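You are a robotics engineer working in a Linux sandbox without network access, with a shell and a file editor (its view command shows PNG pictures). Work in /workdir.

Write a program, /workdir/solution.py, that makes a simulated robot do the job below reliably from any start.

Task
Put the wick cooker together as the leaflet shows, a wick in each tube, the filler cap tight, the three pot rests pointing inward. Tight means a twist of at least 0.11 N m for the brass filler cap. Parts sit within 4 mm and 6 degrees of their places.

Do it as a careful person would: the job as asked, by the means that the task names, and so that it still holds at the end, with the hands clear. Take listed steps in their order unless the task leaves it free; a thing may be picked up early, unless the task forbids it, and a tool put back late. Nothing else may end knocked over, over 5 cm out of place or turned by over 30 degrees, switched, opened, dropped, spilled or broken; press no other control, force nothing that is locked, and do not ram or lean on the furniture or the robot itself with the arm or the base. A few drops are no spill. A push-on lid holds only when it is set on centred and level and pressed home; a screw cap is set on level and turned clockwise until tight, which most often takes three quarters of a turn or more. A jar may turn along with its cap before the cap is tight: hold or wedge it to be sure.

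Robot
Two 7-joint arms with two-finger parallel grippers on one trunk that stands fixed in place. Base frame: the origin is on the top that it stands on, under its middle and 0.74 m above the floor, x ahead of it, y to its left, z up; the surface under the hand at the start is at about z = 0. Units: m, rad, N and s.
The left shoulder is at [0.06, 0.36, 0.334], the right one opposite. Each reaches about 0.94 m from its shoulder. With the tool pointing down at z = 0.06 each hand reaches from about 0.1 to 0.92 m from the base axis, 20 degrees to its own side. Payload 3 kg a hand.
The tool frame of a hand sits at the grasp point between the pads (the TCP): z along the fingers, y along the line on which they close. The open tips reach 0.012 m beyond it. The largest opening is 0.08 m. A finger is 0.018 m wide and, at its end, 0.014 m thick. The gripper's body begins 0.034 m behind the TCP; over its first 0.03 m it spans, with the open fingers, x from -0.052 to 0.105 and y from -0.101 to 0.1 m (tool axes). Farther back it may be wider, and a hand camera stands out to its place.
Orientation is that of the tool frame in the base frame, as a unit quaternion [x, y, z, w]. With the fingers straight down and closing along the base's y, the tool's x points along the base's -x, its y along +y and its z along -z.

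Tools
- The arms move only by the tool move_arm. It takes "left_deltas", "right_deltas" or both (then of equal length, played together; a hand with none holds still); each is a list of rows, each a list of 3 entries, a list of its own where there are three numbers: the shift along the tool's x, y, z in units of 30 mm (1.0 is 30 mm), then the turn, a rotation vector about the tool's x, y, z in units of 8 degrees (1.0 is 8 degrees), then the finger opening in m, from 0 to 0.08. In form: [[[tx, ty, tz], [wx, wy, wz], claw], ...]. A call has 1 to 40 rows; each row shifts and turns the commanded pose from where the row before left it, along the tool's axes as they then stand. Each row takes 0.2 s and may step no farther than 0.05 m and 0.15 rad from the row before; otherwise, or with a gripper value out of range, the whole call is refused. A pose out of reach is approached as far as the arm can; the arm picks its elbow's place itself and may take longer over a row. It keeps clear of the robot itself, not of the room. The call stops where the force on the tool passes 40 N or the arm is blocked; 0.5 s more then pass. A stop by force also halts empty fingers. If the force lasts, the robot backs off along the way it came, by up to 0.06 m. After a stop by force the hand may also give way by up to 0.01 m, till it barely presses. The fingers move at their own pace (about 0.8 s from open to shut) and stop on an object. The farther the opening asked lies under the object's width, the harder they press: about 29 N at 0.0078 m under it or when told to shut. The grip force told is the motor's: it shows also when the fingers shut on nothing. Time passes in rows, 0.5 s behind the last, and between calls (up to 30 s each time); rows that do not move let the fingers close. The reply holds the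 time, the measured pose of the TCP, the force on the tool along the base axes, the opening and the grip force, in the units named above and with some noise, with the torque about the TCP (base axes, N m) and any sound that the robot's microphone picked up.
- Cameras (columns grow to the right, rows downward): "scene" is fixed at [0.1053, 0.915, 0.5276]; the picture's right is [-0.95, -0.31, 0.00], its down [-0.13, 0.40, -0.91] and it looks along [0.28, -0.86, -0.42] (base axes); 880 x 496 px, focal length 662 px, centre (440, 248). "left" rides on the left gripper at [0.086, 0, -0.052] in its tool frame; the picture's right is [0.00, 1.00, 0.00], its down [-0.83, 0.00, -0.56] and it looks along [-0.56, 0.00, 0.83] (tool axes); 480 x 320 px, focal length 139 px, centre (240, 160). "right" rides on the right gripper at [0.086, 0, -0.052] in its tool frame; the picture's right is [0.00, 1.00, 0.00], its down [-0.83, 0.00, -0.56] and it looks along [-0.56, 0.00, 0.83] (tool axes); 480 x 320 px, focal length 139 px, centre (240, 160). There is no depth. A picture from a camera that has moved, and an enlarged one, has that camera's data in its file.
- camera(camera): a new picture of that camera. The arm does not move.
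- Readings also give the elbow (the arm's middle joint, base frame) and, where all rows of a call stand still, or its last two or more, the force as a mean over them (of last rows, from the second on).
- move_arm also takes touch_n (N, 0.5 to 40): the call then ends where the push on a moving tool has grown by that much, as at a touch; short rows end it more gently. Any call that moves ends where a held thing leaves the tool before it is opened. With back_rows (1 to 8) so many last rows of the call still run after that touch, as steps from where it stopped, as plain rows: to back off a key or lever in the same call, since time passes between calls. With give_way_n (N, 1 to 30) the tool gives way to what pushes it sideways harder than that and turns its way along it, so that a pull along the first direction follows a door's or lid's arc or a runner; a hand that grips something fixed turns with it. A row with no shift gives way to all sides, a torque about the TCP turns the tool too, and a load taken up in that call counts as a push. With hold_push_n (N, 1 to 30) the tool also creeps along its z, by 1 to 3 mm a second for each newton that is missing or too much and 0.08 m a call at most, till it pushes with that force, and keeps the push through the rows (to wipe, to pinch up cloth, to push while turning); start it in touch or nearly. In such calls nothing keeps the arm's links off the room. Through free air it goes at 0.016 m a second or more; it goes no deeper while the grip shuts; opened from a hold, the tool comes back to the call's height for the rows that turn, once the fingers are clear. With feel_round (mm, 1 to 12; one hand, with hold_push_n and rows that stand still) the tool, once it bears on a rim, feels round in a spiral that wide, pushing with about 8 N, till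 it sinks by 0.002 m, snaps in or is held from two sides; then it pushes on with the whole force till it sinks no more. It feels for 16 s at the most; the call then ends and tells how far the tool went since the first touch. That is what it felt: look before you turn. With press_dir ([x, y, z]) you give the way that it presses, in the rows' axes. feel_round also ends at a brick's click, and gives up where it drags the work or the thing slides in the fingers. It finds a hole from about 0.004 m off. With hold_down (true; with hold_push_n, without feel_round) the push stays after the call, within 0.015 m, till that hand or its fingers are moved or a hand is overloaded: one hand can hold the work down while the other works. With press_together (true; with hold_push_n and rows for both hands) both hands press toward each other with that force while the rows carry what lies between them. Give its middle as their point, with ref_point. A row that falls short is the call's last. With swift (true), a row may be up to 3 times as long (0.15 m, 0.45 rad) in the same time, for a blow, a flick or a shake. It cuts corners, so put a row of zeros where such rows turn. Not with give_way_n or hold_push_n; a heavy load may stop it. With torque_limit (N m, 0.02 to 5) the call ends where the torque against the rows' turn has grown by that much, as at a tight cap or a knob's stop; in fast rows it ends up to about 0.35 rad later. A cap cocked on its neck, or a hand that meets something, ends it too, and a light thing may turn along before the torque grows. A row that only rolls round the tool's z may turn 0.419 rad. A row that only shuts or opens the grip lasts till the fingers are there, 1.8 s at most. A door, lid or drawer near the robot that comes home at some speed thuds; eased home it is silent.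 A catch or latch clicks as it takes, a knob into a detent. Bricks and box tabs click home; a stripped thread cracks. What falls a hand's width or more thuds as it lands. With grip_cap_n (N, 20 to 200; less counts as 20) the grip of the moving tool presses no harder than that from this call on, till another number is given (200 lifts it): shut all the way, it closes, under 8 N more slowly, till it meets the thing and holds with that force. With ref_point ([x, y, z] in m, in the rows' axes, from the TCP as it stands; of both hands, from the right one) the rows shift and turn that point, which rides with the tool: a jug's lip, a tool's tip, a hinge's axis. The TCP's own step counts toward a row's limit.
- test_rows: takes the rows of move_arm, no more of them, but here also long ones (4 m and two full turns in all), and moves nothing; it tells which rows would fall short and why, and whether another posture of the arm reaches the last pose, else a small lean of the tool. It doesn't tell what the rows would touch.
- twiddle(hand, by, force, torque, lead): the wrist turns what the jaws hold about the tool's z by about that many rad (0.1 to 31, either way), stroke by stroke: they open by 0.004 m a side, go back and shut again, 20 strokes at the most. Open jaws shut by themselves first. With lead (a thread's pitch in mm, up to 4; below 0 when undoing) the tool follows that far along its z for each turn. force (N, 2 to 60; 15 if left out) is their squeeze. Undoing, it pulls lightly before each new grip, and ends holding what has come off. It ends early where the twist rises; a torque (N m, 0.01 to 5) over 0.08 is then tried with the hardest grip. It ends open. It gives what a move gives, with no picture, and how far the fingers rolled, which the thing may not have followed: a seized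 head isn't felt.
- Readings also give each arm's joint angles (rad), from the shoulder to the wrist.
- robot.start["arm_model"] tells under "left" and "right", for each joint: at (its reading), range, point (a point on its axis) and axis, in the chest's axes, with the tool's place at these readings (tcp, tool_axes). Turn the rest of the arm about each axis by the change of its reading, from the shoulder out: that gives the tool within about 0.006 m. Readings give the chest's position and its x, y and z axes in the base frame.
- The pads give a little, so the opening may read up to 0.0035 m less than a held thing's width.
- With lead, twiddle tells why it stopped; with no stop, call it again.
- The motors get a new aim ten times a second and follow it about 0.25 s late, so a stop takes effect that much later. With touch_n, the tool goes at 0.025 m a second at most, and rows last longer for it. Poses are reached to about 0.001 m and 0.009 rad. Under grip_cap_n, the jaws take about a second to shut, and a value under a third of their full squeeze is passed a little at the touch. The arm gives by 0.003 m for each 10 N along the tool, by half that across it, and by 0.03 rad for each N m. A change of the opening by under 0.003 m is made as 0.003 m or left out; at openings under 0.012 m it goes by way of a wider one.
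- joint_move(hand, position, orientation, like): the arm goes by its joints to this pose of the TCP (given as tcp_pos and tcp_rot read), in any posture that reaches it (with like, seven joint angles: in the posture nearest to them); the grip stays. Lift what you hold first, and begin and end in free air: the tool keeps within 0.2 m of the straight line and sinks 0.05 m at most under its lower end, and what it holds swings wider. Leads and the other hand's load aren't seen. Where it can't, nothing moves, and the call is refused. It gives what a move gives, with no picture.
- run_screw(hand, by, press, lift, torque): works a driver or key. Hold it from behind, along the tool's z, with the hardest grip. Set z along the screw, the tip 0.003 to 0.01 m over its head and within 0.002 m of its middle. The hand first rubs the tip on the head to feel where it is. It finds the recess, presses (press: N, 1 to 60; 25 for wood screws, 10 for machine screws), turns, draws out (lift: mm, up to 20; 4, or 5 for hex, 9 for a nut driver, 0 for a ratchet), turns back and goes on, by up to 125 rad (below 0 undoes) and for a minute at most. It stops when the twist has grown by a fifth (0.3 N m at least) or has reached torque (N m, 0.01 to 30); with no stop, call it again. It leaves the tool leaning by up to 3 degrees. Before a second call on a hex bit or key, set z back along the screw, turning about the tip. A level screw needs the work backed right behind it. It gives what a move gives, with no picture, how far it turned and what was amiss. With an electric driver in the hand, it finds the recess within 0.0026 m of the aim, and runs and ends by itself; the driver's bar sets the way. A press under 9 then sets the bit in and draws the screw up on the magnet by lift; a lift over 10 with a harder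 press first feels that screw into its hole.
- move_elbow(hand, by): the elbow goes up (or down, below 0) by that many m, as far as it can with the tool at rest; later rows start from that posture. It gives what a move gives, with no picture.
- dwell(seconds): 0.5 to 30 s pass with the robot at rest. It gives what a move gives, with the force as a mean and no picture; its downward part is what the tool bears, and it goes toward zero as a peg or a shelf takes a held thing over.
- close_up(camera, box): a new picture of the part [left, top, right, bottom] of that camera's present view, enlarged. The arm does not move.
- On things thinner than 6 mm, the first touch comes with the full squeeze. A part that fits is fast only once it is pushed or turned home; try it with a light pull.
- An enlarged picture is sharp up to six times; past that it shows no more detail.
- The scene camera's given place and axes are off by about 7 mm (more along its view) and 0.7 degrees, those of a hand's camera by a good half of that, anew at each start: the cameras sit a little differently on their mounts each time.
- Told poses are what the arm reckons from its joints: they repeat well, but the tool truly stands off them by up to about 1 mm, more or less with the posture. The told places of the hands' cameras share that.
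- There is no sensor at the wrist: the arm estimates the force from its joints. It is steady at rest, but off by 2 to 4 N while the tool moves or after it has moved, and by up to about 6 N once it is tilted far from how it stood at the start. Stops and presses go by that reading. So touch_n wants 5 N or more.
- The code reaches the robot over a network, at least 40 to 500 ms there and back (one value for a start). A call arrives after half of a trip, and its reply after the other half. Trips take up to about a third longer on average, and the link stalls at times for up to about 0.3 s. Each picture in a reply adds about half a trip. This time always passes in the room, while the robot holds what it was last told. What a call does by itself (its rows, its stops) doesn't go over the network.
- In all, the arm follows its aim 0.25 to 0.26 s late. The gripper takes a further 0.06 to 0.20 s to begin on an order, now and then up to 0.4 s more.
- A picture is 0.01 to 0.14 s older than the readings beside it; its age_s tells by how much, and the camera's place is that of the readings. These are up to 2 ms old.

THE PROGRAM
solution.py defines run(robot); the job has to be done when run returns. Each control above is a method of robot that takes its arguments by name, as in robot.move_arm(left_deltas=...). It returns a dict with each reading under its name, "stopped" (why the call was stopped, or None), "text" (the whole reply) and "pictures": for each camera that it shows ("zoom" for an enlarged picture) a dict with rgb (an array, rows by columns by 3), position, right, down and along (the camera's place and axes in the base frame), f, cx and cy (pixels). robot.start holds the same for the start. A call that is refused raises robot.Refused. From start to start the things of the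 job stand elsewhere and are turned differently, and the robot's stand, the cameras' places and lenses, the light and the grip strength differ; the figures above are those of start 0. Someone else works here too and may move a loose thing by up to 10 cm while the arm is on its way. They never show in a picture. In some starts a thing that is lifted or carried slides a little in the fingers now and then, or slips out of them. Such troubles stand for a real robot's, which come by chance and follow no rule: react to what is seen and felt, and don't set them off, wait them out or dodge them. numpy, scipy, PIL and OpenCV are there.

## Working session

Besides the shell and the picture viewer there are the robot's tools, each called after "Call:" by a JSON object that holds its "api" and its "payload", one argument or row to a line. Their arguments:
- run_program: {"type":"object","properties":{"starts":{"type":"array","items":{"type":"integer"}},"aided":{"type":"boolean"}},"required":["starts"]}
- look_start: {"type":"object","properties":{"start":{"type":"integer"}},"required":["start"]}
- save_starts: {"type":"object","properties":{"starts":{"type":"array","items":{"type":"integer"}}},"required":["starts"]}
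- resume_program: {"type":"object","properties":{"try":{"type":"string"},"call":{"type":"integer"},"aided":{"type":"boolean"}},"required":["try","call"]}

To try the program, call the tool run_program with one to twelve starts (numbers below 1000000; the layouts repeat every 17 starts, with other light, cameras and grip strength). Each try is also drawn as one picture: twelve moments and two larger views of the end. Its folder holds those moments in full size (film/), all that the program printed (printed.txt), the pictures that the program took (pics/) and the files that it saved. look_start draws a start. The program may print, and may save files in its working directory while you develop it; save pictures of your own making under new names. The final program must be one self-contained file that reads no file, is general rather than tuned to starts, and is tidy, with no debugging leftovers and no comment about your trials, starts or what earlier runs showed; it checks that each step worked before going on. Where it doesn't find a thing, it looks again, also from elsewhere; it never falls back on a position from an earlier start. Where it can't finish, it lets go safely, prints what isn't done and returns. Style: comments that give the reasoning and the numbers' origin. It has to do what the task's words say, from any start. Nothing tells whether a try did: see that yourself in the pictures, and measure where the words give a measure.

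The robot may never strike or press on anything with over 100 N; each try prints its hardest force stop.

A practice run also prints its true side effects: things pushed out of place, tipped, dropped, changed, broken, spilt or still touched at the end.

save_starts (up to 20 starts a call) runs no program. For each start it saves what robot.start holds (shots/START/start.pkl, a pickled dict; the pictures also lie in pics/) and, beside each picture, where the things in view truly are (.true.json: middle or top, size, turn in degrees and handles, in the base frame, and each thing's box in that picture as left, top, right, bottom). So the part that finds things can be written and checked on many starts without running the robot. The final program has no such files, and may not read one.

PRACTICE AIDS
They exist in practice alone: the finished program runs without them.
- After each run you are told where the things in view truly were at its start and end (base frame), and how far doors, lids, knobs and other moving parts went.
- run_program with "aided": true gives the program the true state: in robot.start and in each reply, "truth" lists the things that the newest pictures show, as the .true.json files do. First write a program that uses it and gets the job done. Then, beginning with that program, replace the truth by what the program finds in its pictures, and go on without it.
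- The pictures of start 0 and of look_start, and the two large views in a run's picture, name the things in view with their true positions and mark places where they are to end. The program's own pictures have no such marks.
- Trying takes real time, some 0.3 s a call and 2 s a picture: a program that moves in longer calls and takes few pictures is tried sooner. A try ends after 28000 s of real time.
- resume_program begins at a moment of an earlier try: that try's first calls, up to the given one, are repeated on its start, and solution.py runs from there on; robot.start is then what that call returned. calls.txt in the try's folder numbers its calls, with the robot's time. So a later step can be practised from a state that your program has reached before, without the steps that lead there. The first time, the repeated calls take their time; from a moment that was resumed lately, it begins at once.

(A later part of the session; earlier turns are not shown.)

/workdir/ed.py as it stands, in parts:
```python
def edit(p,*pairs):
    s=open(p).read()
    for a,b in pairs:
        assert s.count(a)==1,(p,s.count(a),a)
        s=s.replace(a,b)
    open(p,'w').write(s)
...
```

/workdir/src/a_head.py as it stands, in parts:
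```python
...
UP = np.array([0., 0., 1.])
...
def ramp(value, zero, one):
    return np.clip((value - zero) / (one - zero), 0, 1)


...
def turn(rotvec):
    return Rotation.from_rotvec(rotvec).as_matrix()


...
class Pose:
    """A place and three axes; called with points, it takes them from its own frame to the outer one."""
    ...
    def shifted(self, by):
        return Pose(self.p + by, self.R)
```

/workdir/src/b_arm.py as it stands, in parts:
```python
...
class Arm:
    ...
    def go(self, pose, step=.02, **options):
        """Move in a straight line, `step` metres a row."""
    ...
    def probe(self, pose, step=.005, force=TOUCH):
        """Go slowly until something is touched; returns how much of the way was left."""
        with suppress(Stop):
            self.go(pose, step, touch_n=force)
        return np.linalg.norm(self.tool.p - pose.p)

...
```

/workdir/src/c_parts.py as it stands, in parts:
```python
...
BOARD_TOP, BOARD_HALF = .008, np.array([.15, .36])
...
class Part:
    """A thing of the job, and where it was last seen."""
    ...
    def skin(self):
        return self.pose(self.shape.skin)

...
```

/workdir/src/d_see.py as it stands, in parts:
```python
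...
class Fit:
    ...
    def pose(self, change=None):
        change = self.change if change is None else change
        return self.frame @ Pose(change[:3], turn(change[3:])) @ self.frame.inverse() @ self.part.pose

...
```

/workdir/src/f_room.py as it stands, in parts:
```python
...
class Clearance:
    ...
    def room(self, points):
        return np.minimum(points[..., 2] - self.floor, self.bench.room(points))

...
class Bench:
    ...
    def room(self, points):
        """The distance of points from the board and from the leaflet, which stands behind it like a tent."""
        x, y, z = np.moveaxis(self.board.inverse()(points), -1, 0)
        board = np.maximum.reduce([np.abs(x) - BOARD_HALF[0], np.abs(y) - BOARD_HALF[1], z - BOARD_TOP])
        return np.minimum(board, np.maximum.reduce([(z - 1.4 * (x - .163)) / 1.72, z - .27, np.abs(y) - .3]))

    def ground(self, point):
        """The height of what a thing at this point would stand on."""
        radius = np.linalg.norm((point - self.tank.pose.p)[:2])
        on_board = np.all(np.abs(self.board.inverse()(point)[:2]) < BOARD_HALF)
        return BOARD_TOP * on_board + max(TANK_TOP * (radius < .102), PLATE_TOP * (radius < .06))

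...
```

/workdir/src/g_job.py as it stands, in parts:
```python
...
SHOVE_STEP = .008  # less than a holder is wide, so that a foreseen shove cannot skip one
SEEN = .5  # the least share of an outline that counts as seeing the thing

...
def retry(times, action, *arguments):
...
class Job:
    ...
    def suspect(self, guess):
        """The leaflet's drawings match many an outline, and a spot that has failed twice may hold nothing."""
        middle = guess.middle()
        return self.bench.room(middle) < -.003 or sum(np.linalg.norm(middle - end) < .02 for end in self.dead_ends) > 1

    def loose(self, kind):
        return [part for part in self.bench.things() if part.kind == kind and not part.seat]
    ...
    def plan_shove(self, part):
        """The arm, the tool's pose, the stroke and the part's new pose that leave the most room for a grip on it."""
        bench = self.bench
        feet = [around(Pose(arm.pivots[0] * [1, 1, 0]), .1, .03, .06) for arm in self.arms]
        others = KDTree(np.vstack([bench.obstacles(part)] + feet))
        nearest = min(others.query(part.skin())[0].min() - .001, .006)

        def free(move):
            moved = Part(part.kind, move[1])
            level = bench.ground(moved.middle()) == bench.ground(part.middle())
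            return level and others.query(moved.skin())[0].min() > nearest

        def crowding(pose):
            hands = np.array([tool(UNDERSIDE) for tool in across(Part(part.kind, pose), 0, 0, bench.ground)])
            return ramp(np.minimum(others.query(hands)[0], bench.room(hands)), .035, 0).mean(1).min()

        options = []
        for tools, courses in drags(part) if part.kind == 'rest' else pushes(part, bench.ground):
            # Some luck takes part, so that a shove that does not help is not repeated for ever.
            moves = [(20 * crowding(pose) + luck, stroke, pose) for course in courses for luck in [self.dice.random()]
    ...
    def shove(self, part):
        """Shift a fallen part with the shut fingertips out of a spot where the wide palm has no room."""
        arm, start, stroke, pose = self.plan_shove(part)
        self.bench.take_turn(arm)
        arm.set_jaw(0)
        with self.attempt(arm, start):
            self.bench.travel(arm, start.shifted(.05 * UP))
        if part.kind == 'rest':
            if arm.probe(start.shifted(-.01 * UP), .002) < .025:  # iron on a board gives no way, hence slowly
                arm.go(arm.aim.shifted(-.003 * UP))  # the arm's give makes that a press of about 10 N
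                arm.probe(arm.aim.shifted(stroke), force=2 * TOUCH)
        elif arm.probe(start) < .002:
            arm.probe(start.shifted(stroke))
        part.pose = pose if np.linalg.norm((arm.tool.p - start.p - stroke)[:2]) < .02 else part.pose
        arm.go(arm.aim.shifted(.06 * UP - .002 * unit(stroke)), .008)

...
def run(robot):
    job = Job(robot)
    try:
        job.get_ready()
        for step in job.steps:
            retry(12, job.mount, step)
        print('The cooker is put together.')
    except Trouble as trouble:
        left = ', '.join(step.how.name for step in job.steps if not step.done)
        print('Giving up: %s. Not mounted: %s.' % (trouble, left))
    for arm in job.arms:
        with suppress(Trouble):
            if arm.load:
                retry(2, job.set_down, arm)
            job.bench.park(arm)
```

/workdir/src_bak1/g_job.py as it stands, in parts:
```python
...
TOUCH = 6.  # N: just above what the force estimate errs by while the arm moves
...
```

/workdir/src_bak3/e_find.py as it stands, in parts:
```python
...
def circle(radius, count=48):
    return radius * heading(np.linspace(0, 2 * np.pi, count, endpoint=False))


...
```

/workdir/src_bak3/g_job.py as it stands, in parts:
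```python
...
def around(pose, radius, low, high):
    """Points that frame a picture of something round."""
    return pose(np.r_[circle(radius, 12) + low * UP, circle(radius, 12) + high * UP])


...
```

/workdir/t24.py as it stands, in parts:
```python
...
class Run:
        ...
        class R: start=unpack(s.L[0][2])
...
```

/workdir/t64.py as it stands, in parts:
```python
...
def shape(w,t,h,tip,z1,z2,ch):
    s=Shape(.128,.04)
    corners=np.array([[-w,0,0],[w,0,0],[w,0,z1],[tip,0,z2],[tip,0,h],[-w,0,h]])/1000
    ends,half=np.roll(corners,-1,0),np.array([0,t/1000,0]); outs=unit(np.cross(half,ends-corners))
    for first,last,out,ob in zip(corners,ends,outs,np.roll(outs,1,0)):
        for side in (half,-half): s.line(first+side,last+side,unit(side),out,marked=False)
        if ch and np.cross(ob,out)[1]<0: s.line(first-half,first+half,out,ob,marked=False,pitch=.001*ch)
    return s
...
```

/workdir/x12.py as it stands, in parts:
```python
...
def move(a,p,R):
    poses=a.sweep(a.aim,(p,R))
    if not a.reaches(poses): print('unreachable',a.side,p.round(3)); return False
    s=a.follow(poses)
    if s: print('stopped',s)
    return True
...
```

```bash
cd /workdir; cat src/e_find.py
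```

```text
# ----------------------------------------------------------------------------------------------
# Finding things
# ----------------------------------------------------------------------------------------------
def disc(radius):
    return np.r_[circle(radius, 16), circle(radius / 2, 8)]


def blob_score(chart, colour, levels, inside, outside):
    """How well a patch of this colour stands out at these heights. Squaring favours what all views agree on."""
    images = [chart.colour(colour, z)**2 for z in levels]
    return np.mean([chart.gather(image, inside) - chart.gather(image, outside) for image in images], 0)


def rim_score(chart, radius, z):
    """How much of a circle of this radius is drawn by edges that run along it."""
    grain, around = chart.grain(z), circle(radius, 120)
    twice = np.exp(2j * np.arctan2(around[:, 1], around[:, 0]))
    score = chart.gather(grain.real, around, twice.real) + chart.gather(grain.imag, around, twice.imag)
    return cv2.GaussianBlur(score, (0, 0), .002 / chart.pitch)


def guesses(kind, chart, count, base=BOARD_TOP):
    """Rough poses for a thing of this kind that stands at the height `base`, the likeliest first."""
    shape = SHAPES[kind]
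    top, yaws, least = base + shape.height, np.zeros(1), .6
    if kind == 'board':
        yaws, least = np.radians(np.arange(-20, 21, 2)), .3
        inside, outside = shape.creases[:, :3] * [.9, .96, 0], shape.creases[:, :3] * [1.1, 1.04, 0]
        scores = [blob_score(chart, 'blue', [BOARD_TOP], inside @ spin.T, outside @ spin.T)
                  for spin in turn(yaws[:, None] * UP)]
    elif kind == 'tank':
        least = .2
        scores = [blob_score(chart, 'green', [BOARD_TOP + TANK_TOP], np.r_[circle(.098), circle(.072)],
                             np.r_[circle(.106), circle(.058)])]
    elif kind == 'cap':
        scores, least = [blob_score(chart, 'brass', [top - .004], disc(.009), circle(.021))], .45
    elif kind == 'spreader':
        scores = [blob_score(chart, 'iron', [base + .01], disc(.023), circle(.038))]
    elif kind == 'wick':
        scores = [blob_score(chart, 'cotton', top - np.array([.003, .013, .023]), disc(.003), circle(.009))]
    elif kind == 'rest':
        yaws, least = np.radians(np.arange(0, 360, 10)), .35
        leg = blob_score(chart, 'iron', top - np.array([.03, .05, .07]), disc(.003), circle(.014))
        arm = np.arange(0, .04, .002)[:, None] * [1, 0, 0]
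        flanks = np.r_[arm + [0, .01, 0], arm - [0, .01, 0], [[.05, 0, 0]] * 8, [[-.016, 0, 0]] * 8]
        scores = [(leg + blob_score(chart, 'iron', [top - .004], arm @ spin.T, flanks @ spin.T)) / 2
                  for spin in turn(yaws[:, None] * UP)]
    else:
        least = .4
        scores = [np.max([rim_score(chart, shape.radius - .0013, top + z) for z in (-.008, -.002, .004)], 0)]
    scores = np.array(scores)
    for cell in chart.peaks(scores.max(0), least, .025, count):
        yaw = yaws[scores[:, cell[0], cell[1]].argmax()]
        yield Part(kind, Pose(chart.grid[cell] + base * UP * (kind != 'board'), turn(UP * yaw)))


def lying_postures(kind):
    """The ways that a part comes to lie: the slope of its axis, the height of its middle, its roll about the axis."""
    shape = SHAPES[kind]
    level = [(0, shape.flat + z) for z in np.arange(0, .08, .008)]
    propped = [(slope, shape.flat + BOARD_TOP + shape.height / 2 * abs(np.sin(slope)))
               for slope in (.3, .55, .8, -.3, -.55, -.8)]
    if kind != 'rest':
        return [(slope, z, 0) for slope, z in level + propped]
    # A rest lies on either face, with its arm up on something, or on edge, on its foot and its arm's tip.
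    return ([(slope, z, roll) for slope, z in level + propped for roll in (0, np.pi)]
            + [(0, BOARD_TOP + .006, roll) for roll in np.radians([45, 90, 135])]
            + [(.3, BOARD_TOP + .025, -np.pi / 2)])


def lying_guesses(kind, chart, count):
    """Rough poses of a thing that lies on its side, on the bench or on top of something."""
    shape, rest = SHAPES[kind], kind == 'rest'
    half = shape.height / 2
    along, aside = np.linspace(.004 - half, half - .004, 24)[:, None] * UP, np.array([shape.girth / 2, 0, 0])
    flanks = np.vstack([along[:20 if rest else 24] + side * (aside + [.005, 0, 0]) for side in (1, -1)])
    images = [chart.colour(FALLS_AS[kind], shape.flat + z)**2 for z in np.arange(0, .12, .008)]
    score, best, poses = np.zeros(chart.grid.shape[:2]), np.zeros(chart.grid.shape[:2], int), []
    for (slope, z, roll), yaw in product(lying_postures(kind), np.radians(np.arange(0, 360 if rest else 180, 9))):
        if rest:
            arm = np.linspace(.008, .038, 12)[:, None] * heading(roll) + (half - .006) * UP
            inside, outside = np.r_[along, arm], np.r_[flanks, arm + .012 * UP, arm - .016 * UP]
        else:
            inside = np.r_[along + .4 * aside, along - .4 * aside]
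            outside = np.vstack([flanks] + [(half + .007) * UP, -(half + .007) * UP] * 8)
        pose = Pose(z * UP, turn(UP * yaw) @ turn([np.pi / 2 - slope, 0, 0]))
        points = pose(np.r_[inside, outside])
        weights = np.r_[np.full(len(inside), 1 / len(inside)), np.full(len(outside), -1 / len(outside))]
        levels = np.clip(np.round((points[:, 2] - shape.flat) / .008).astype(int), 0, len(images) - 1)
        match = sum(chart.gather(images[level], points[on], weights[on] * on.sum())
                    for level in set(levels) for on in [levels == level])
        score, best = np.maximum(score, match), np.where(match > score, len(poses), best)
        poses.append(pose @ Pose(-half * UP, turn(UP * roll)))
    for cell in chart.peaks(score, .3, .025, count):
        yield Part(kind, poses[best[cell]].shifted(chart.grid[cell]))


def stands_out(part, views, others):
    """How much more of a lying part's colour shows along its axis than beside it and beyond its ends."""
    shape, along, samples = part.shape, part.pose.R[:, 2], ([], [], [])
    axis = part.pose(np.linspace(.003, shape.height - .003, 24)[:, None] * UP)
    gaps = shape.girth / 2 + np.array([.004, .008, .012])[:, None]
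    ends = np.r_[axis[0] - gaps * along, axis[-1] + gaps * along]
    for view in views:
        eye = view.camera().p
        flanks = np.vstack([axis + gap * unit(np.cross(along, eye - axis[0])) for gap in np.r_[gaps, -gaps]])
        for values, points in zip(samples, (axis, flanks, ends)):
            shown = view.shows(points) & ~np.any([other.hides(points, eye) for other in others], 0)
            values += list(COLOURS[FALLS_AS[part.kind]](*tint(view, view.sample(points[None])))[0, shown])
    inside, beside, beyond = (np.mean(values or 0) for values in samples)
    return inside - beside - beyond


# How far (rad) a thing leans when it stands across the board's edge, or in its holder.
LEAN = {'cap': .3, 'spreader': .17, 'narrow': .14, 'wide': .1, 'shield': .07, 'wick': .02, 'rest': .04}


def locate_lying(part, views, others, ground, reach):
    """Fit a fallen part, both as lying flat on the ground and as propped up somehow."""
    shape, rest = part.shape, part.kind == 'rest'
    middle, axes = part.middle(), turn(UP * np.arctan2(part.pose.R[1, 2], part.pose.R[0, 2]))
    free = Fit(part, views, [.004, .004, .006, .5 * rest, .15, .08], Pose(middle, axes), others).search(reach)
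    middle[2] = ground(middle) + shape.flat
    if free.pose()(shape.height / 2 * UP)[2] > middle[2] + .015:
        return free
    R = turn(-swing(part.pose.R @ unit(UP @ part.pose.R * [not rest, 1, 0]))) @ part.pose.R
    flat = Part(part.kind, Pose(middle, R) @ Pose(-shape.height / 2 * UP))
    flat = Fit(flat, views, [.004, .004, .0005, 0, 0, .08], others=others).search(reach)
    return flat if flat.support > free.support - .08 else free


def locate(part, views, others, ground, reach=.005):
    """Fit a loose part near its rough pose. A standing one is tilted about the feature that it was found by."""
    kind, others = part.kind, [other for other in others if other is not part]
    if part.lies():
        return locate_lying(part, views, others, ground, reach)
    if kind in ('wick', 'rest'):  # the rim of its holder must not be taken for its foot
        others.append(Part('holder', part.pose))
    pivot = (.01 if kind == 'spreader' else part.shape.height) * UP
    slack = [.004, .004, .003, LEAN[kind], LEAN[kind], .08 * (kind == 'rest')]
    free = Fit(part, views, slack, Pose(part.pose(pivot)), others).search(reach)
    found, at = free.pose(), free.pose()(pivot)
    # A small tilt or rise is hard to tell from none, and none is far more likely. Only a rest leans in its
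    # holder, towards its heavy arm.
    R, turns = np.eye(3), [0, 0, 0]
    if kind == 'rest':
        R, turns = turn(-np.arcsin(found.R[2, 1]) * found.R[:, 0]) @ found.R, [0, LEAN[kind], LEAN[kind]]
    height = ground(at) + pivot[2] * R[2, 2]
    if R[:, 2] @ found.R[:, 2] < np.cos(.15) or abs(height - at[2]) > .015:
        return free
    level = Part(kind, Pose(np.r_[at[:2], height], R) @ Pose(-pivot))
    level = Fit(level, views, [.002, .002, .0005] + turns, Pose(level.middle(), R), others).search(.003)
    return level if level.support > free.support - .08 else free


def strip_end(view, inside, beyond):
    """The point between these two at which an evenly coloured strip ends, if it shows an end."""
    line = np.linspace(inside, beyond, int(np.linalg.norm(view.pixels(inside) - view.pixels(beyond))) + 10)
    aside = unit(np.cross(beyond - inside, inside - view.camera().p))
    light = cv2.blur(np.exp(view.sample(line + np.linspace(-.001, .001, 5)[:, None, None] * aside)), (3, 5))[2]
    change = np.linalg.norm(np.log(light[6:] / light[:-6]), axis=1) * view.shows(line[6:])
    marked = change > .11 + 2 * change[:len(change) // 5].mean()  # more than the strip's own grain and sheen
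    first = np.argmax(marked)
    steepest = np.linalg.norm(light[6:] - light[:-6], axis=1)[first:first + 7].argmax()
    return line[3 + first + steepest] if marked.any() else None


def rest_ends(rest, eye):
    """Seen edge on, a rest shows only two ends: that of its top and that of its leg. Each with a way across it."""
    side = np.sign(rest.pose.inverse()(eye)[0])
    ends = ([.017 - .023 * side, 0, .128], [-.014 * side, 0, 0]), ([.006 * side, 0, 0], [0, 0, -.025])
    return [(rest.pose(end), rest.pose.R @ way) for end, way in ends]


def rest_by_ends(rest, views, slack, frame):
    """How a rest hangs in its own plane, from a view of each of its two ends."""
    eye = views[0].camera().p
    normal, pull = np.diag(np.array(slack)**-2.), np.zeros(6)
    for view, (end, way) in zip(views, rest_ends(rest, eye)):
        seen = strip_end(view, end - way, end + way)
        if seen is not None:
            across = unit(np.cross(rest.pose.R[:, 1], seen - eye)) / .0003  # about a pixel
            row = np.r_[across @ frame.R, np.cross(end - frame.p, across) @ frame.R]
            normal, pull = normal + np.outer(row, row), pull + row * (across @ (seen - end))
    return Fit(rest, views, slack, frame).pose(np.linalg.solve(normal, pull))


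def tube_mouth(view, near):
    """The middle of the dark hole at `near`: it ends where the light is halfway up to that of the brass rim."""
    rays, radii = circle(1, 24), np.arange(.001, .009, .00005)
    for _ in range(5):
        light = np.exp(view.sample(near + radii[:, None] * rays[:, None])[..., 0])
        rim = radii[(light > (light.max(1) + light.min(1))[:, None] / 2).argmax(1)]
        near = near + 1.6 * np.mean(rim[:, None] * rays, 0)
    return near if rim.std() < .0004 and .0033 < rim.mean() < .0066 else None  # blur makes a hole look smaller


def sight_tubes(view, middle):
    """Where the empty tubes' mouths seem to lie. A camera that is 2 cm off along its view errs by 14 % in size."""
    def glint(view, logs):
        return COLOURS['brass'](*tint(view, logs)) * ramp(tint(view, logs)[2], -1, 0)

    chart = Chart([view], middle, .09, .001)
    brass = chart.mean(middle[2] + TUBE_TOP, glint)
    rings = cv2.dilate(chart.gather(brass, circle(.0064)) - chart.gather(brass, circle(.003)), np.ones((5, 5)))
    rings = cv2.blur(rings, (3, 3))
    stars = [size * TUBES @ turn(UP * angle).T
             for size, angle in product((1, .93, 1.07, .86, 1.14), np.radians(np.arange(0, 60, 2)))]
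    scores = np.array([chart.gather(rings, star) for star in stars])
    for cell in chart.peaks(scores.max(0), .1, 1, 1):
        star = chart.grid[cell] + stars[scores.argmax(0)[cell]] + (middle[2] + TUBE_TOP) * UP
        mouths = [tube_mouth(view, near) for near in star]
        return np.array([mouth for mouth in mouths if mouth is not None])
    return np.zeros((0, 3))


def solve_mount(views, middle):
    """The camera's shift and turn on its mount that make all views agree on the tubes, and the tank's pose."""
    seen = [(view, sight_tubes(view, middle)) for view in views]
    seen = [(view, mouths) for view, mouths in seen if len(mouths) == 6]
    if len(seen) < 4:
        raise Trouble('the tubes could not be made out')
    spoke = seen[0][1][0] - seen[0][1].mean(0)
    first = Pose(middle, turn(UP * (np.arctan2(spoke[1], spoke[0]) - np.pi / 6)))
    sightings = []
    for view, mouths in seen:
        order = np.argmax(TUBES @ first.R.T @ (mouths - mouths.mean(0)).T, 1)
        sightings.append((view, view.pixels(mouths[order])))

    def placed(x):
        return Pose(first.p + x[6:9], first.R @ turn(UP * x[9]))

    def misses(x):
        mouths = placed(x)(TUBES + TUBE_TOP * UP)
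        off = [(view.pixels(mouths, x[:6]) - pixels) * .15 / view.f / .0002 for view, pixels in sightings]
        return np.r_[np.ravel(off), x[:3] / .01, x[3:6] / .02, x[8] / .002]

    result = least_squares(misses, np.zeros(10), x_scale=.001)
    if result.fun[:-7].std() > 2:
        raise Trouble('the views of the tubes do not agree')
    return result.x[:6], placed(result.x)


def turn_tank(tank, views, others=()):
    """Fit the tank whichever way it is turned: brass shows at its neck, with the cap on or off."""
    chart = Chart(views, tank.pose.p, .12)
    brass = chart.colour('brass', BOARD_TOP + NECK_TOP)
    brass = chart.gather(brass, np.r_[circle(.008), circle(.01)]) - chart.gather(brass, circle(.02))
    spokes = chart.grid - tank.pose.p
    fits = []
    for cell in chart.peaks(brass * (np.abs(np.linalg.norm(spokes[..., :2], axis=2) - NECK[0]) < .008), .12, .03, 3):
        turned = Part('tank', Pose(tank.pose.p, turn(UP * np.arctan2(spokes[cell][1], spokes[cell][0]))))
        # A fit that is a third of a turn off matches all but the neck, so the brass counts too.
        fits.append((Fit(turned, views, [.003, .003, .0005, 0, 0, .03], others=others).search(), brass[cell]))
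    return max(fits, key=lambda pair: pair[0].support + .3 * pair[1], default=[None])[0]
```

```bash
cd /workdir; cat t83.py; cat ed.py; cat t82.py; ls -d tries/058* 2>/dev/null; ls | head -150 | tr '\n' ' '
```

```text
"""offline: find_fallen on recorded views: python t83.py RUN:START STATE x y i j k"""
import sys,time,numpy as np,t24
G=t24.lib(); exec(open('xstate.py').read(),G); np.set_printoptions(precision=3)
class Rb: pass
job=G['restore'](Rb(),sys.argv[2]); r=t24.Run(G,sys.argv[1]); b=job.bench
for a in job.arms: r.arms[a.side].cast=a.cast
if 'all' in sys.argv: b.parts=[p for p in b.parts if p.seat]
else: b.parts=[p for p in b.parts if p.seat or p.pose.p[1]<-.17]
views=[r.view(int(i)) for i in sys.argv[5:] if i!='all']; mid=np.array([float(sys.argv[3]),float(sys.argv[4]),0])
chart=G['Chart'](views,mid,.23); eyes=[v.camera().p for v in views]
print([(t['centre'],t['yaw']) for t in views[0].truth or [] if 'rest' in t['name'] and t['centre'][2]<.06])
ims=[]
for g in G['lying_guesses']('rest',chart,6):
    f=G['locate'](g,views,b.things(),b.ground); p=G['Part']('rest',f.pose())
    print('guess',g.middle(),g.pose.R[:,2].round(2),'hid %.2f'%b.hidden(g.sketch(),eyes).mean(),'sus',job.suspect(g),'-> sup %.2f col %.2f'%(f.support,G['stands_out'](p,views,b.things())),p.pose([.017,0,.064]))
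    if len(ims)<6: ims+=[t24.draw(G,f,v,.85) for v in views]
t24.show(ims,3)
for t in views[0].truth or []:
    if 'rest' in t['name'] and t['centre'][2]<.06:
        yaw=np.radians(t['yaw']); 
        for v in views:
            for sg in (1,-1):
                pt=np.array(t['centre'])+sg*.017*np.array([np.cos(yaw),np.sin(yaw),0]); print(v.n,np.round(G['tint'](v,v.sample(pt[None,None])),2).ravel(),end='  ')
            print()
def edit(p,*pairs):
    s=open(p).read()
    for a,b in pairs:
        assert s.count(a)==1,(p,s.count(a),a)
        s=s.replace(a,b)
    open(p,'w').write(s)
def swap(p,a,b,new):
    """replace from the start of a up to the start of b (None: to the end)"""
    s=open(p).read(); assert s.count(a)==1,(a,s.count(a)); i=s.index(a); j=len(s) if b is None else s.index(b,i+1)
    open(p,'w').write(s[:i]+new+s[j:])
"""offline: shove + grasp plans from a saved state"""
import sys,time,numpy as np,t24
G=t24.lib(); exec(open('xstate.py').read(),G); np.set_printoptions(precision=3)
class Rb: pass
job=G['restore'](Rb(),sys.argv[1]); part=job.loose('rest')[0]; step=job.steps[-1]
for n in range(5):
    t=time.time(); r=job.plan_fallen(part,step,job.arms); print('grasp',r and (r[0].side,r[1].p),'%.0fs'%(time.time()-t),flush=True)
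    if r: break
    t=time.time(); arm,tool,stroke,pose=job.plan_shove(part); print('shove',arm.side,tool.p,tool.R[:,2],stroke,'%.0fs'%(time.time()-t),flush=True); part.pose=pose
NOTES.md __pycache__ ba1.py build.py corr0L.npy corr0R.npy data.py debug_tail.py dev.py dryall.sh e1.py e2.py e3.py e4.py e5.py e6.py ed.py fake.py fv.py geo.py lg.py lg2.py m1.py m2.py m3.py m4.py mont.py old_arm.py ov.py pics pv.py replay.py runs shots solution.py src src_bak1 src_bak10 src_bak2 src_bak3 src_bak4 src_bak5 src_bak6 src_bak7 src_bak8_lengthwise src_bak9 start0 t1.py t10.py t11.py t12.py t13.py t14.py t15.py t16.py t17.py t18.py t19.py t2.py t20.py t21.py t22.py t23.py t24.py t25.py t26.py t27.py t28.py t29.py t3.py t30.py t31.py t32.py t4.py t40.py t41.py t42.py t43.py t44.py t45.py t46.py t5.py t50.py t51.py t52.py t53.py t54.py t55.py t56.py t57.py t58.py t6.py t60.py t61.py t62.py t63.py t64.py t65.py t66.py t67.py t7.py t70.py t71.py t72.py t73.py t74.py t75.py t76.py t77.py t78.py t8.py t80.py t81.py t82.py t83.py t9.py truth_all.txt v x10.py x12.py x14.py x15.py x20.py x21.py x22.py x23.py x30.py x31.py x32.py x40.py x41.py x70.py x72.py x80.py x82.py x83.py x84.py xb.py xb.sh xd.py xhead.py xlib.py xr.sh xstate.py 
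```

```bash
cd /workdir; cat src/a_head.py src/b_arm.py
```

```text
"""Puts the wick cooker together, in the leaflet's order: the filler cap, six wicks, the narrow and the
wide sleeve, the wind shield, the flame spreader and three pot rests.

All measuring is done with the two hand cameras, by drawing each part's known outline onto the edges in
the pictures. The cameras are first calibrated on the tank's tubes. A part is measured again just before
it is gripped, since it may have been moved, and again in the fingers, since it may have slid there; the
tank is measured before each insertion, since it stands loose. The last centimetres are gone by touch,
and a picture confirms each step. A part that falls is searched for and taken up again.

Units are metres, radians and newtons. Poses are in the robot's base frame unless a name says otherwise.
"""
from collections import namedtuple
from contextlib import contextmanager, suppress
from itertools import compress, product, takewhile

import cv2
import numpy as np
from scipy.optimize import least_squares
from scipy.spatial import KDTree
from scipy.spatial.transform import Rotation

UP = np.array([0., 0., 1.])
OPEN = .08


class Trouble(Exception):
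    """A step went wrong in a way that a new look and another attempt may mend."""


class Stop(Trouble):
    """The robot ended a move early."""


class Slip(Trouble):
    """What the fingers held has left them."""


class Refusal(Trouble):
    """The robot would not begin a move."""


# ----------------------------------------------------------------------------------------------
# Geometry
# ----------------------------------------------------------------------------------------------
def unit(v):
    return v / np.maximum(np.linalg.norm(v, axis=-1, keepdims=True), 1e-12)


def ramp(value, zero, one):
    return np.clip((value - zero) / (one - zero), 0, 1)


def wrap(angle):
    return (angle + np.pi) % (2 * np.pi) - np.pi


def turn(rotvec):
    return Rotation.from_rotvec(rotvec).as_matrix()


def rotvec_of(matrix):
    return Rotation.from_matrix(matrix).as_rotvec()


def swing(axis):
    """The rotation vector of the shortest turn from straight up to this axis."""
    side = np.cross(UP, axis)
    return unit(side) * np.arctan2(np.linalg.norm(side), axis[2])


def heading(angle):
    return np.stack([np.cos(angle), np.sin(angle), np.zeros_like(angle)], -1)


def circle(radius, count=48):
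    return radius * heading(np.linspace(0, 2 * np.pi, count, endpoint=False))


def around(pose, radius, low, high):
    """Points on the two rims of a cylinder."""
    return pose(np.r_[circle(radius, 12) + low * UP, circle(radius, 12) + high * UP])


def tool_rotation(yaw, lean=0.):
    """Fingers down with the camera looking towards `yaw`; a lean swings the fingers that way too."""
    return turn(UP * yaw) @ turn([0., -lean, 0.]) @ np.diag([-1., 1., -1.])


class Pose:
    """A place and three axes; called with points, it takes them from its own frame to the outer one."""

    def __init__(self, p=(0., 0., 0.), R=np.eye(3)):
        self.p, self.R = np.array(p, float), np.array(R, float)

    def __call__(self, points):
        return np.asarray(points) @ self.R.T + self.p

    def __matmul__(self, other):
        return Pose(self(other.p), self.R @ other.R)

    def inverse(self):
        return Pose(-self.p @ self.R, self.R.T)

    def shifted(self, by):
        return Pose(self.p + by, self.R)
# ----------------------------------------------------------------------------------------------
# Arms
# ----------------------------------------------------------------------------------------------
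TOUCH = 6.  # N: just above what the force estimate errs by while the arm moves
# Balls that stand for an arm: 3 across the shoulder, 2 in the upper arm, 2 across the elbow, 3 in the
# forearm, 3 in the plate on its inner side, 1 in the wrist.
ARM_RADII = np.repeat([.062, .065, .065, .065, .052, .062], [3, 2, 2, 3, 3, 1])


class Arm:
    """One arm: its kinematics, and moves to poses in the base frame.

    Rows count from the commanded pose, which the robot does not tell, so it is tracked here (`aim`).
    """

    def __init__(self, robot, side):
        self.robot, self.side = robot, side
        start = robot.start
        model = {key: np.array(value) for key, value in start['arm_model'][side].items()}
        chest = Pose(start['chest position'], np.array(start['chest axes']).T)
        self.model_joints, self.limits = model['at'], model['range']
        self.pivots, self.axes = chest(model['point']), unit(model['axis'] @ chest.R.T)
        self.model_tool = chest @ Pose(model['tcp'], Rotation.from_matrix(model['tool_axes'].T).as_matrix())
        self.read(start)
        self.aim = self.tool
        self.jaw = min(self.width, OPEN)
        self.load, self.hold = None, None  # the part in the fingers, and its pose in the tool frame
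        self.source, self.grip = None, 0.  # that part as it was found, and what the jaws read on it
        self.mount = np.zeros(6)  # the camera's true shift and turn against its told place
        self.cast = np.zeros(3)
        self.eye = self.tool.inverse() @ camera_pose(start['pictures'][side])
        self.lens = View(start['pictures'][side], self)

    def read(self, reply):
        self.tool = Pose(reply[self.side + '_tcp_pos'], Rotation.from_quat(reply[self.side + '_tcp_rot']).as_matrix())
        self.width = reply[self.side + '_grip_width']
        self.joints = np.array(reply[self.side + '_joint angles'])

    def chain(self, joints):
        """For rows of joint angles: a point on each joint's axis, the axes, and the tool's place and axes."""
        R, shift = np.tile(np.eye(3), (len(joints), 1, 1)), np.zeros((len(joints), 3))
        pivots, axes = [], []
        for j in range(7):
            pivots.append(R @ self.pivots[j] + shift)
            axes.append(R @ self.axes[j])
            step = turn(axes[j] * (joints[:, j, None] - self.model_joints[j]))
            R, shift = step @ R, np.einsum('nij,nj->ni', step, shift - pivots[j]) + pivots[j]
        return np.stack(pivots, 1), np.stack(axes, 1), R @ self.model_tool.p + shift, R @ self.model_tool.R

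    def postures(self, poses):
        """Joint angles for these tool poses, and the room (rad) that they leave; below 0 is out of reach.

        A weak spring holds the third and fifth joints near 0, so that the elbow stands upright; only
        where the forearm would pass the trunk's mast, at the origin, is the elbow swung away from it.
        """
        goal_p, goal_R = np.array([pose.p for pose in poses]), np.array([pose.R for pose in poses])
        reach = goal_p - .2 * goal_R[:, :, 2] - self.pivots[0]
        joints = np.tile([0., 0., 0., 2.2, 0., 1.1, 0.], (len(poses), 1))
        joints[:, 0] = np.arctan2(reach[:, 1], reach[:, 0]) * self.axes[0, 2]
        way, mast = unit(reach * [1, 1, 0]), -self.pivots[0] * [1, 1, 0]
        aside = np.cross(way, mast)[:, 2]
        relaxed = np.zeros_like(joints)
        relaxed[:, 2] = np.sign(aside * self.axes[2, 2]) * ramp(np.abs(aside), .19, .09) * (way @ mast > 0)
        for step, stiffness in enumerate(np.geomspace(1e-2, 1e-6, 16)):
            pivots, axes, p, R = self.chain(joints)
            miss = np.c_[goal_p - p, .3 * rotvec_of(goal_R @ R.transpose(0, 2, 1))]
            if step == 0:
                joints[:, 6] += np.einsum('ni,ni->n', miss[:, 3:] / .3, axes[:, 6])
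                continue
            J = np.concatenate([np.cross(axes, p[:, None] - pivots), .3 * axes], 2)
            spring = stiffness * np.array([0, 0, 8, 0, 1, 0, 0])
            change = np.linalg.solve(J @ J.transpose(0, 2, 1) + np.diag(spring + stiffness / 4),
                                     J @ miss[:, :, None] + (spring * (relaxed - joints))[:, :, None])[:, :, 0]
            joints += change / np.maximum(1, np.abs(change).max(1, keepdims=True) / .5)
        middle = self.limits[6].mean()
        joints[:, 6] = middle + wrap(joints[:, 6] - middle)
        room = np.minimum(joints - self.limits[:, 0], self.limits[:, 1] - joints).min(1)
        # Keep off the stretched elbow and the twisted forearm, where small moves need large turns.
        room = np.minimum.reduce([room, joints[:, 3] - .7, 1.5 - np.abs(joints[:, 4]), 1.5 - np.abs(joints[:, 2])])
        return joints, np.where(np.linalg.norm(miss, axis=1) < .001, room, -1.)

    def poses(self, joints):
        return [Pose(p, R) for p, R in zip(*self.chain(joints)[2:])]

    def links(self, joints):
        """For rows of joint angles, the middles of balls (see ARM_RADII) that stand for the arm."""
        pivots, axes = self.chain(joints)[:2]
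        mirror = self.axes[0, 2]

        def along(joint, *distances):
            return pivots[:, joint, None] + np.array(distances)[:, None] * axes[:, joint, None]

        upper_arm = along(2, -.18 * mirror, -.06 * mirror)
        forearm = along(4, *mirror * np.array([-.36, -.27, -.18]))
        plate = along(4, *mirror * np.array([-.16, -.08, 0])) + .08 * mirror * axes[:, 5, None]
        shoulder, elbow, wrist = along(1, -.07, 0, .07), along(3, -.055, .055), along(4, 0)
        return np.concatenate([shoulder, upper_arm, elbow, forearm, plate, wrist], 1)

    def call(self, control, **arguments):
        try:
            reply = getattr(self.robot, control)(**arguments)
        except self.robot.Refused as refusal:
            raise Refusal('the %s arm refused a move (%s)' % (self.side, refusal)) from None
        if self.side + '_tcp_pos' in reply:
            self.read(reply)
        if self.load and self.width < self.grip - .002:
            self.aim = self.tool
            self.load.pose, self.load.lost, self.load = self.tool @ self.hold, True, None
            raise Slip('a part slipped out of the %s hand' % self.side)
        return reply

    def take(self, part, hold, source):
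        self.load, self.hold, self.source, self.grip = part, hold, source, self.width

    def arrive(self, reply, pose, gain):
        miss, twist = self.tool.p - pose.p, rotvec_of(pose.R.T @ self.tool.R)
        if reply['stopped'] or np.linalg.norm(miss) > .005 or np.linalg.norm(twist) > .04:
            self.aim = self.tool
            raise Stop('the %s arm stopped (%s)' % (self.side, reply['stopped'] or 'it fell short'))
        self.aim = Pose(pose.p + gain * miss, pose.R @ turn(gain * twist))

    def swing_to(self, pose, joints):
        """Travel through free air by the joints, since long ways in rows let the elbow wander off.

        Joint moves keep a wider berth round the trunk than rows do; there, rows trace the same way.
        """
        try:
            reply = self.call('joint_move', hand=self.side, position=pose.p.tolist(), like=joints.tolist(),
                              orientation=Rotation.from_matrix(pose.R).as_quat().tolist())
        except Refusal:
            shares = (1 - np.cos(np.linspace(0, np.pi, 41)[1:-1, None])) / 2
            poses = self.poses(self.joints + shares * (joints - self.joints)) + [pose]
            if 'every row is in reach' not in self.call('test_rows', **self.rows(poses))['text']:
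                raise
            reply = self.call('move_arm', **self.rows(poses))
        self.arrive(reply, pose, 0.)

    def rows(self, poses):
        steps = [before.inverse() @ after for before, after in zip([self.aim] + poses, poses)]
        return {self.side + '_deltas': [[(step.p / .03).tolist(), (rotvec_of(step.R) / np.radians(8)).tolist(),
                                         float(self.jaw)] for step in steps]}

    def go(self, pose, step=.02, **options):
        """Move in a straight line, `step` metres a row."""
        first, spin = self.aim, rotvec_of(self.aim.R.T @ pose.R)
        length = np.linalg.norm(pose.p - first.p)

        def on_the_way(share):
            return Pose(first.p + share * (pose.p - first.p), first.R @ turn(share * spin))

        steps = np.ones(int(np.ceil(max(length / step, np.linalg.norm(spin) / .1, 1))))
        if len(steps) > 1:
            steps = np.r_[.4, steps, .4]  # a gentle start and end
        poses = [on_the_way(share) for share in np.cumsum(steps) / steps.sum()]
        try:
            for part in (poses[index:index + 40] for index in range(0, len(poses), 40)):
                # Joint friction leaves a random miss of up to 1 mm; only a lasting one is a drift of the aim.
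                self.arrive(self.call('move_arm', **self.rows(part), **options), part[-1], .3 if length > .02 else 0.)
        except Stop:
            if 'touch_n' in options and length > 0:  # a touch leaves the aim on the line, level with the tool
                self.aim = on_the_way(np.dot(self.tool.p - first.p, pose.p - first.p) / length**2)
            raise

    def probe(self, pose, step=.005, force=TOUCH):
        """Go slowly until something is touched; returns how much of the way was left."""
        with suppress(Stop):
            self.go(pose, step, touch_n=force)
        return np.linalg.norm(self.tool.p - pose.p)

    def feel_round(self):
        """Let the robot feel in a small spiral for the hole whose rim the load bears on."""
        self.call('move_arm', **self.rows([self.aim] * 2), hold_push_n=TOUCH, feel_round=3,
                  press_dir=(-UP @ self.aim.R).tolist())
        self.aim = self.tool

    def twiddle(self, angle, torque):
        """Turn a screw cap on by one stroke; returns how far the fingers rolled and whether the torque was reached."""
        # With much less squeeze than this, the pads may slide round tight brass without the twist being felt.
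        reply = self.call('twiddle', hand=self.side, by=float(angle), force=35, torque=torque, lead=1.5)
        self.aim = self.tool
        if reply['stopped'] and 'twist' not in reply['stopped']:
            raise Stop('the %s arm stopped (%s)' % (self.side, reply['stopped']))
        return reply['fingers rolled'], bool(reply['stopped'])

    def set_jaw(self, opening):
        self.jaw = opening
        self.go(self.aim)
        return self.width

    def picture(self, points=None):
        """A view from where the hand is, enlarged as far as these points allow."""
        size, share = np.array(self.lens.logs.shape[1::-1]), 1.
        if points is not None:
            at = self.lens.pixels(self.lens.tool(self.tool.inverse()(points)))
            at = np.clip(at, 0, size)
            share = max((np.ptp(at, axis=0) / size).max(), 1 / 6)  # past six times there is no more detail
        if share < .95:
            span = np.ceil(share * size).astype(int)
            corner = np.clip((at.min(0) + at.max(0) - span) / 2, 0, size - span).astype(int)
            box = np.r_[corner, corner + span].tolist()
            picture = self.robot.close_up(camera=self.side, box=box)['pictures']['zoom']
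        else:
            picture = self.robot.camera(camera=self.side)['pictures'][self.side]
        view = View(picture, self)
        self.tool = view.tool
        return view
```

```bash
cd /workdir; grep -n "holders" src/*.py; grep -n "holder" src/c_parts.py; tail -5 ~/.bash_history 2>/dev/null; ls runs | tail -5; head -c 1500 runs/058_start42/printed.txt; ls /tmp/bash_jobs.$UID | wc -l; grep -l "t83" /tmp/bash_jobs.$UID/*/* 2>/dev/null | tail -3
```

```text
src/f_room.py:104:        self.holders = np.zeros((0, 3))
src/f_room.py:118:        return np.vstack([thing.skin() for thing in self.things() if thing not in but] + [self.holders])
src/g_job.py:271:                        if kind in ('wick', 'rest'):  # their holders stay behind
src/g_job.py:272:                            bench.holders = np.r_[bench.holders, around(Pose(fit.pose().p), .01, .015, .026)]
143:    'holder': Shape(.025, .02).drum(.02, -.01, .025),  # wider than it is, to cover a foot that is not yet well known
054_start46
055_start43
056_start44
057_start44
058_start42
#17 DROP rest [ 0.3951 -0.0968  0.2976]
#19 Trying again: a part slipped out of the right hand.
#53 DONE
#65 DROP rest [ 0.4651 -0.0453  0.3133]
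#67 Trying again: a part slipped out of the right hand.
#80 Trying again: no pot rest was found within reach.
#94 Trying again: no pot rest was found within reach.
#108 Trying again: no pot rest was found within reach.
#124 Trying again: no pot rest was found within reach.
#140 Trying again: no pot rest was found within reach.
#160 Trying again: no pot rest was found within reach.
#181 FAILED rest no pot rest was found within reach
#223 Trying again: the pot rest is not where it was.
#262 Trying again: the pot rest is not where it was.
#318 Trying again: no pot rest was found within reach.
#343 Trying again: the fingers met something on the way to the pot rest.
#364 Trying again: the jaws read 0.0000 m on the pot rest.
#413 Trying again: the pot rest is not where it was.
#477 Trying again: the pot rest is not where it was.
#488 FAILED rest the pot rest is not where it was
#490 calls 490 t 2563 cpu 1290
3
```

```bash
cd /workdir; grep -n -i "rest" runs/058_start42/printed.txt | cut -c1-220 | head -70
```

```text
1:#17 DROP rest [ 0.3951 -0.0968  0.2976]
4:#65 DROP rest [ 0.4651 -0.0453  0.3133]
6:#80 Trying again: no pot rest was found within reach.
7:#94 Trying again: no pot rest was found within reach.
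8:#108 Trying again: no pot rest was found within reach.
9:#124 Trying again: no pot rest was found within reach.
10:#140 Trying again: no pot rest was found within reach.
11:#160 Trying again: no pot rest was found within reach.
12:#181 FAILED rest no pot rest was found within reach
13:#223 Trying again: the pot rest is not where it was.
14:#262 Trying again: the pot rest is not where it was.
15:#318 Trying again: no pot rest was found within reach.
16:#343 Trying again: the fingers met something on the way to the pot rest.
17:#364 Trying again: the jaws read 0.0000 m on the pot rest.
18:#413 Trying again: the pot rest is not where it was.
19:#477 Trying again: the pot rest is not where it was.
20:#488 FAILED rest the pot rest is not where it was
```

```bash
cd /workdir; python - <<'E'
from ed import edit
edit('src/g_job.py',
("""        middle = guess.middle()
        return self.bench.room(middle) < -.003 or sum(np.linalg.norm(middle - end) < .02 for end in self.dead_ends) > 1
""","""        middle = guess.middle()
        in_leaflet = self.bench.room(np.r_[middle[:2], max(middle[2], BOARD_TOP)]) < -.003
        return in_leaflet or sum(np.linalg.norm(middle - end) < .02 for end in self.dead_ends) > 1
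"""),
("""                            bench.holders = np.r_[bench.holders, around(Pose(fit.pose().p), .01, .015, .026)]
""","""                            foot = Pose(fit.pose().p)
                            bench.holders = np.r_[bench.holders, around(foot, .01, .004, .015), foot(HOLDER_RIM)]
"""),
)
edit('src/g_job.py',
("""                            foot = Pose(fit.pose().p)
                            bench.holders = np.r_[bench.holders, around(foot, .01, .004, .015), foot(HOLDER_RIM)]
""","""                            bench.holders = np.r_[bench.holders, HOLDER + fit.pose().p]
"""),
("""SEEN = .5 ""","""HOLDER = np.vstack([circle(.01, 12) + z * UP for z in (.004, .015, .026)])  # the tube that a wick or rest comes in
SEEN = .5 """),
("""        nearest = min(others.query(part.skin())[0].min() - .001, .006)

        def free(move):
            moved = Part(part.kind, move[1])
            level = bench.ground(moved.middle()) == bench.ground(part.middle())
            return level and others.query(moved.skin())[0].min() > nearest
""","""
        def touching(pose):
            return ramp(others.query(Part(part.kind, pose).skin())[0], .007, 0).sum()

        def free(move, allowed=1.2 * touching(part.pose) + .3):  # it may slide along what it touches, but not into it
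            level = bench.ground(Part(part.kind, move[1]).middle()) == bench.ground(part.middle())
            return level and touching(move[1]) < allowed
"""),
("""                arm.go(arm.aim.shifted(-.003 * UP))  # the arm's give makes that a press of about 10 N
                arm.probe(arm.aim.shifted(stroke), force=2 * TOUCH)
""","""                arm.go(arm.aim.shifted(-.002 * UP))  # the arm's give makes that a press of about 7 N
                arm.probe(arm.aim.shifted(stroke), force=25.)  # well above the friction that this press causes
"""),
("retry(12, job.mount, step)","retry(15, job.mount, step)"),
)
edit('src/e_find.py',
("""    middle, axes = part.middle(), turn(UP * np.arctan2(part.pose.R[1, 2], part.pose.R[0, 2]))
    free =""","""    part = Part(part.kind, part.pose.shifted(max(ground(part.middle()) + shape.flat - part.middle()[2], 0) * UP))
    middle, axes = part.middle(), turn(UP * np.arctan2(part.pose.R[1, 2], part.pose.R[0, 2]))
    free ="""))
E
python lg2.py 058:42 18 26 2>/dev/null | cut -c1-200 | head -20; python lg2.py 058:42 66 80 2>/dev/null | cut -c1-200 | head -30; cat t24.py | head -60
```

```text
18 move_ r 1 {} [ 0.3951 -0.0969  0.2975] z [ 0.026  0.002 -1.   ] F [-0.2, 0.8, -0.5] w 0.0 
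19 joint r 0 {} [ 0.4316 -0.1576  0.2691] z [ 0.002 -0.001 -1.   ] F [0.7, 0.6, -1.4] w 0.0 
20 close_up []
21 joint r 0 {} [0.3496 0.0755 0.2238] z [ 0.184 -0.683 -0.707] F [1.1, 1.3, -1.5] w 0.0 
22 close_up []
23 joint r 0 {} [ 0.3365 -0.1323  0.2688] z [-0.001  0.004 -1.   ] F [0.1, 2.1, -1.4] w 0.0 
24 close_up []
25 joint r 0 {} [ 0.461  -0.1947  0.1695] z [-0.004 -0.003 -1.   ] F [-0.1, 1.6, -0.1] w 0.0 
26 close_up []
66 move_ r 1 {} [ 0.4654 -0.0456  0.3133] z [ 0.01   0.006 -1.   ] F [-0.2, 1.9, -0.8] w 0.0 
67 joint r 0 {} [ 0.5349 -0.0461  0.2689] z [ 0. -0. -1.] F [0.7, 1.4, 0.0] w 0.0 
68 close_up []
69 joint r 0 {} [0.2934 0.0007 0.2241] z [ 0.683 -0.181 -0.707] F [1.0, 1.4, -0.6] w 0.0 
70 close_up []
71 joint r 0 {} [ 0.4478 -0.1128  0.2687] z [-0.001  0.002 -1.   ] F [-1.5, 1.3, -0.4] w 0.0 
72 close_up []
73 move_ r 1 {} [ 0.4475 -0.1125  0.2686] z [-0.002 -0.001 -1.   ] F [-1.6, 1.2, -0.5] w 0.0 
74 joint r 0 {} [ 0.4399 -0.0827  0.1301] z [-0.24   0.244 -0.94 ] F [-0.8, 1.2, -0.3] w 0.0 
75 move_ r 13 {'touch_n': 10.0} [ 0.4397 -0.083   0.0774] z [-0.239  0.247 -0.939] F [-0.8, 0.4, -1.4] w 0.0 
76 move_ r 32 {'touch_n': 6.0} [ 0.4409 -0.0832  0.0294] z [-0.239  0.247 -0.939] F [-0.8, 1.4, 0.8] w 0.0 stopped in row 28 (right hand): the force on the tool change
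77 move_ r 1 {} [ 0.4409 -0.0832  0.0293] z [-0.24   0.245 -0.94 ] F [-0.9, 1.7, 7.7] w 0.0 
78 move_ r 31 {'touch_n': 12.0} [ 0.4305 -0.0925  0.0299] z [-0.239  0.246 -0.939] F [1.7, 0.6, 0.1] w 0.0 stopped in row 5 (right hand): the force on the tool changed
79 move_ r 10 {} [ 0.4325 -0.0912  0.0896] z [-0.236  0.247 -0.94 ] F [-0.7, 1.2, -1.3] w 0.0 
80 move_ r 5 {} [ 0.4325 -0.092   0.1319] z [-0.236  0.247 -0.94 ] F [-0.2, 0.3, -0.3] w 0.0 
"""offline access to recorded views with the current library: helpers"""
import sys,pickle,glob,re,cv2,numpy as np
from replay import unpack
np.set_printoptions(suppress=True,precision=2,linewidth=200)
def lib():
    G={'__name__':'s'}; exec(compile('\n'.join(open(f).read() for f in sorted(glob.glob('/workdir/src/*.py'))),'src','exec'),G); return G
class Run:
    def __init__(s,G,name):
        s.G=G; s.dir=glob.glob('/workdir/runs/'+name.replace(':','_start'))[0]; s.L=pickle.load(open(s.dir+'/log.pkl','rb'))
        class R: start=unpack(s.L[0][2])
        s.arms={side:G['Arm'](R,side) for side in('left','right')}
        s.debug=open(s.dir+'/debug.txt').read()
        for side,a,b in re.findall(r'mount (\w+) \[(.*?)\] \[(.*?)\]',s.debug):
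            s.arms[side].mount=np.r_[np.array(a.split(),float)/1000,np.radians(np.array(b.split(),float))]
        for i in range(1,12):
            n,k,r=s.L[i]
            if n=='camera':
                try: s.arms[k['camera']].cast=G['colour_cast'](s.view(i))
                except Exception: pass
    def view(s,i):
        n,k,r=s.L[i]; arm=s.arms[k['camera']]; j=i
        while isinstance(s.L[j][2],str) or 'left_tcp_pos' not in s.L[j][2]: j-=1
        arm.read(s.L[j][2]); v=s.G['View'](list(unpack(r)['pictures'].values())[0],arm); v.truth=r.get('truth'); v.n=i; return v
    def true(s,i,name):
        return [t for t in s.L[i][2].get('truth') or [] if name in t['name']]
def draw(G,fit,v,scale=1.4,box=None):
    im=np.clip(np.exp(v.logs)-6,0,255).astype(np.uint8); o=np.zeros(2)
    if box is not None: im=im[box[1]:box[3],box[0]:box[2]]; o=np.array(box[:2])
    k=480*scale/im.shape[1]; im=cv2.resize(im,(int(480*scale),int(320*scale)),interpolation=cv2.INTER_CUBIC).copy(); pose=fit.pose()
    _,P,A=fit.outline(v,pose)
    if len(P):
        across,off,con,pix=v.edge_offsets(pose(P),A@pose.R.T,.0007)
        for (u,w),f,c in zip((v.pixels(pose(P))-o+.5)*k-.5,off,con):
            cv2.circle(im,(int(u*16),int(w*16)),14,(255,0,255) if c>.06 and abs(f)<max(.0005,pix) else (255,0,0),-1,cv2.LINE_AA,4)
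    im=im[::-1,::-1].copy(); cv2.putText(im,'%d %s %.2f'%(v.n,fit.part.kind,fit.support),(3,14),0,.5,(255,255,0),1); return im
def show(ims,cols=2):
    while len(ims)%cols: ims.append(ims[0]*0)
    cv2.imwrite('/workdir/v/m.png',np.vstack([np.hstack(ims[j:j+cols]) for j in range(0,len(ims),cols)])[...,::-1])
```

```bash
cd /workdir; awk 'length>120' src/*.py; (timeout 250 python t83.py 058:42 054_42_348 .40 -.10 20 22 24 2>&1 | cut -c1-200) & (timeout 280 python t82.py 054_44_455 2>&1 | cut -c1-200); wait
```

```text
grasp None 1s
shove left [0.475 0.094 0.027] [-0.343  0.    -0.939] [-0.013  0.159  0.   ] 4s
grasp None 1s
shove right [0.472 0.182 0.024] [ 0.  0. -1.] [-0.054  0.151  0.   ] 3s
grasp ('right', array([0.421, 0.298, 0.021])) 0s
[([0.332, -0.14, 0.011], 76.0)]
guess [ 0.34  -0.124  0.003] [-0.95  0.31  0.  ] hid 0.19 sus False -> sup 0.79 col 0.85 [ 0.331 -0.142  0.011]
guess [ 0.262 -0.158  0.003] [0.45 0.89 0.  ] hid 0.07 sus False -> sup 0.44 col 0.34 [ 0.28  -0.166  0.01 ]
guess [ 0.28  -0.12   0.003] [0.45 0.89 0.  ] hid 0.23 sus False -> sup 0.39 col 0.36 [ 0.3   -0.124  0.01 ]
guess [ 0.366 -0.128  0.003] [-0.99  0.16  0.  ] hid 0.21 sus False -> sup 0.46 col 0.29 [ 0.351 -0.147  0.011]
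guess [ 0.524 -0.276  0.014] [-0.89  0.45  0.  ] hid 0.40 sus False -> sup 0.48 col -0.01 [ 0.524 -0.275  0.032]
guess [ 0.234 -0.088  0.003] [ 0.89 -0.45  0.  ] hid 0.00 sus False -> sup 0.34 col -0.52 [ 0.225 -0.106  0.01 ]
20 [ 0.02  0.01 -0.2 ]  20 [-0.29  0.33  0.37]  
22 [ 0.02  0.   -0.6 ]  22 [-0.32  0.34  0.27]  
24 [-0.    0.04 -0.35]  24 [-0.3   0.33  0.32]  
```

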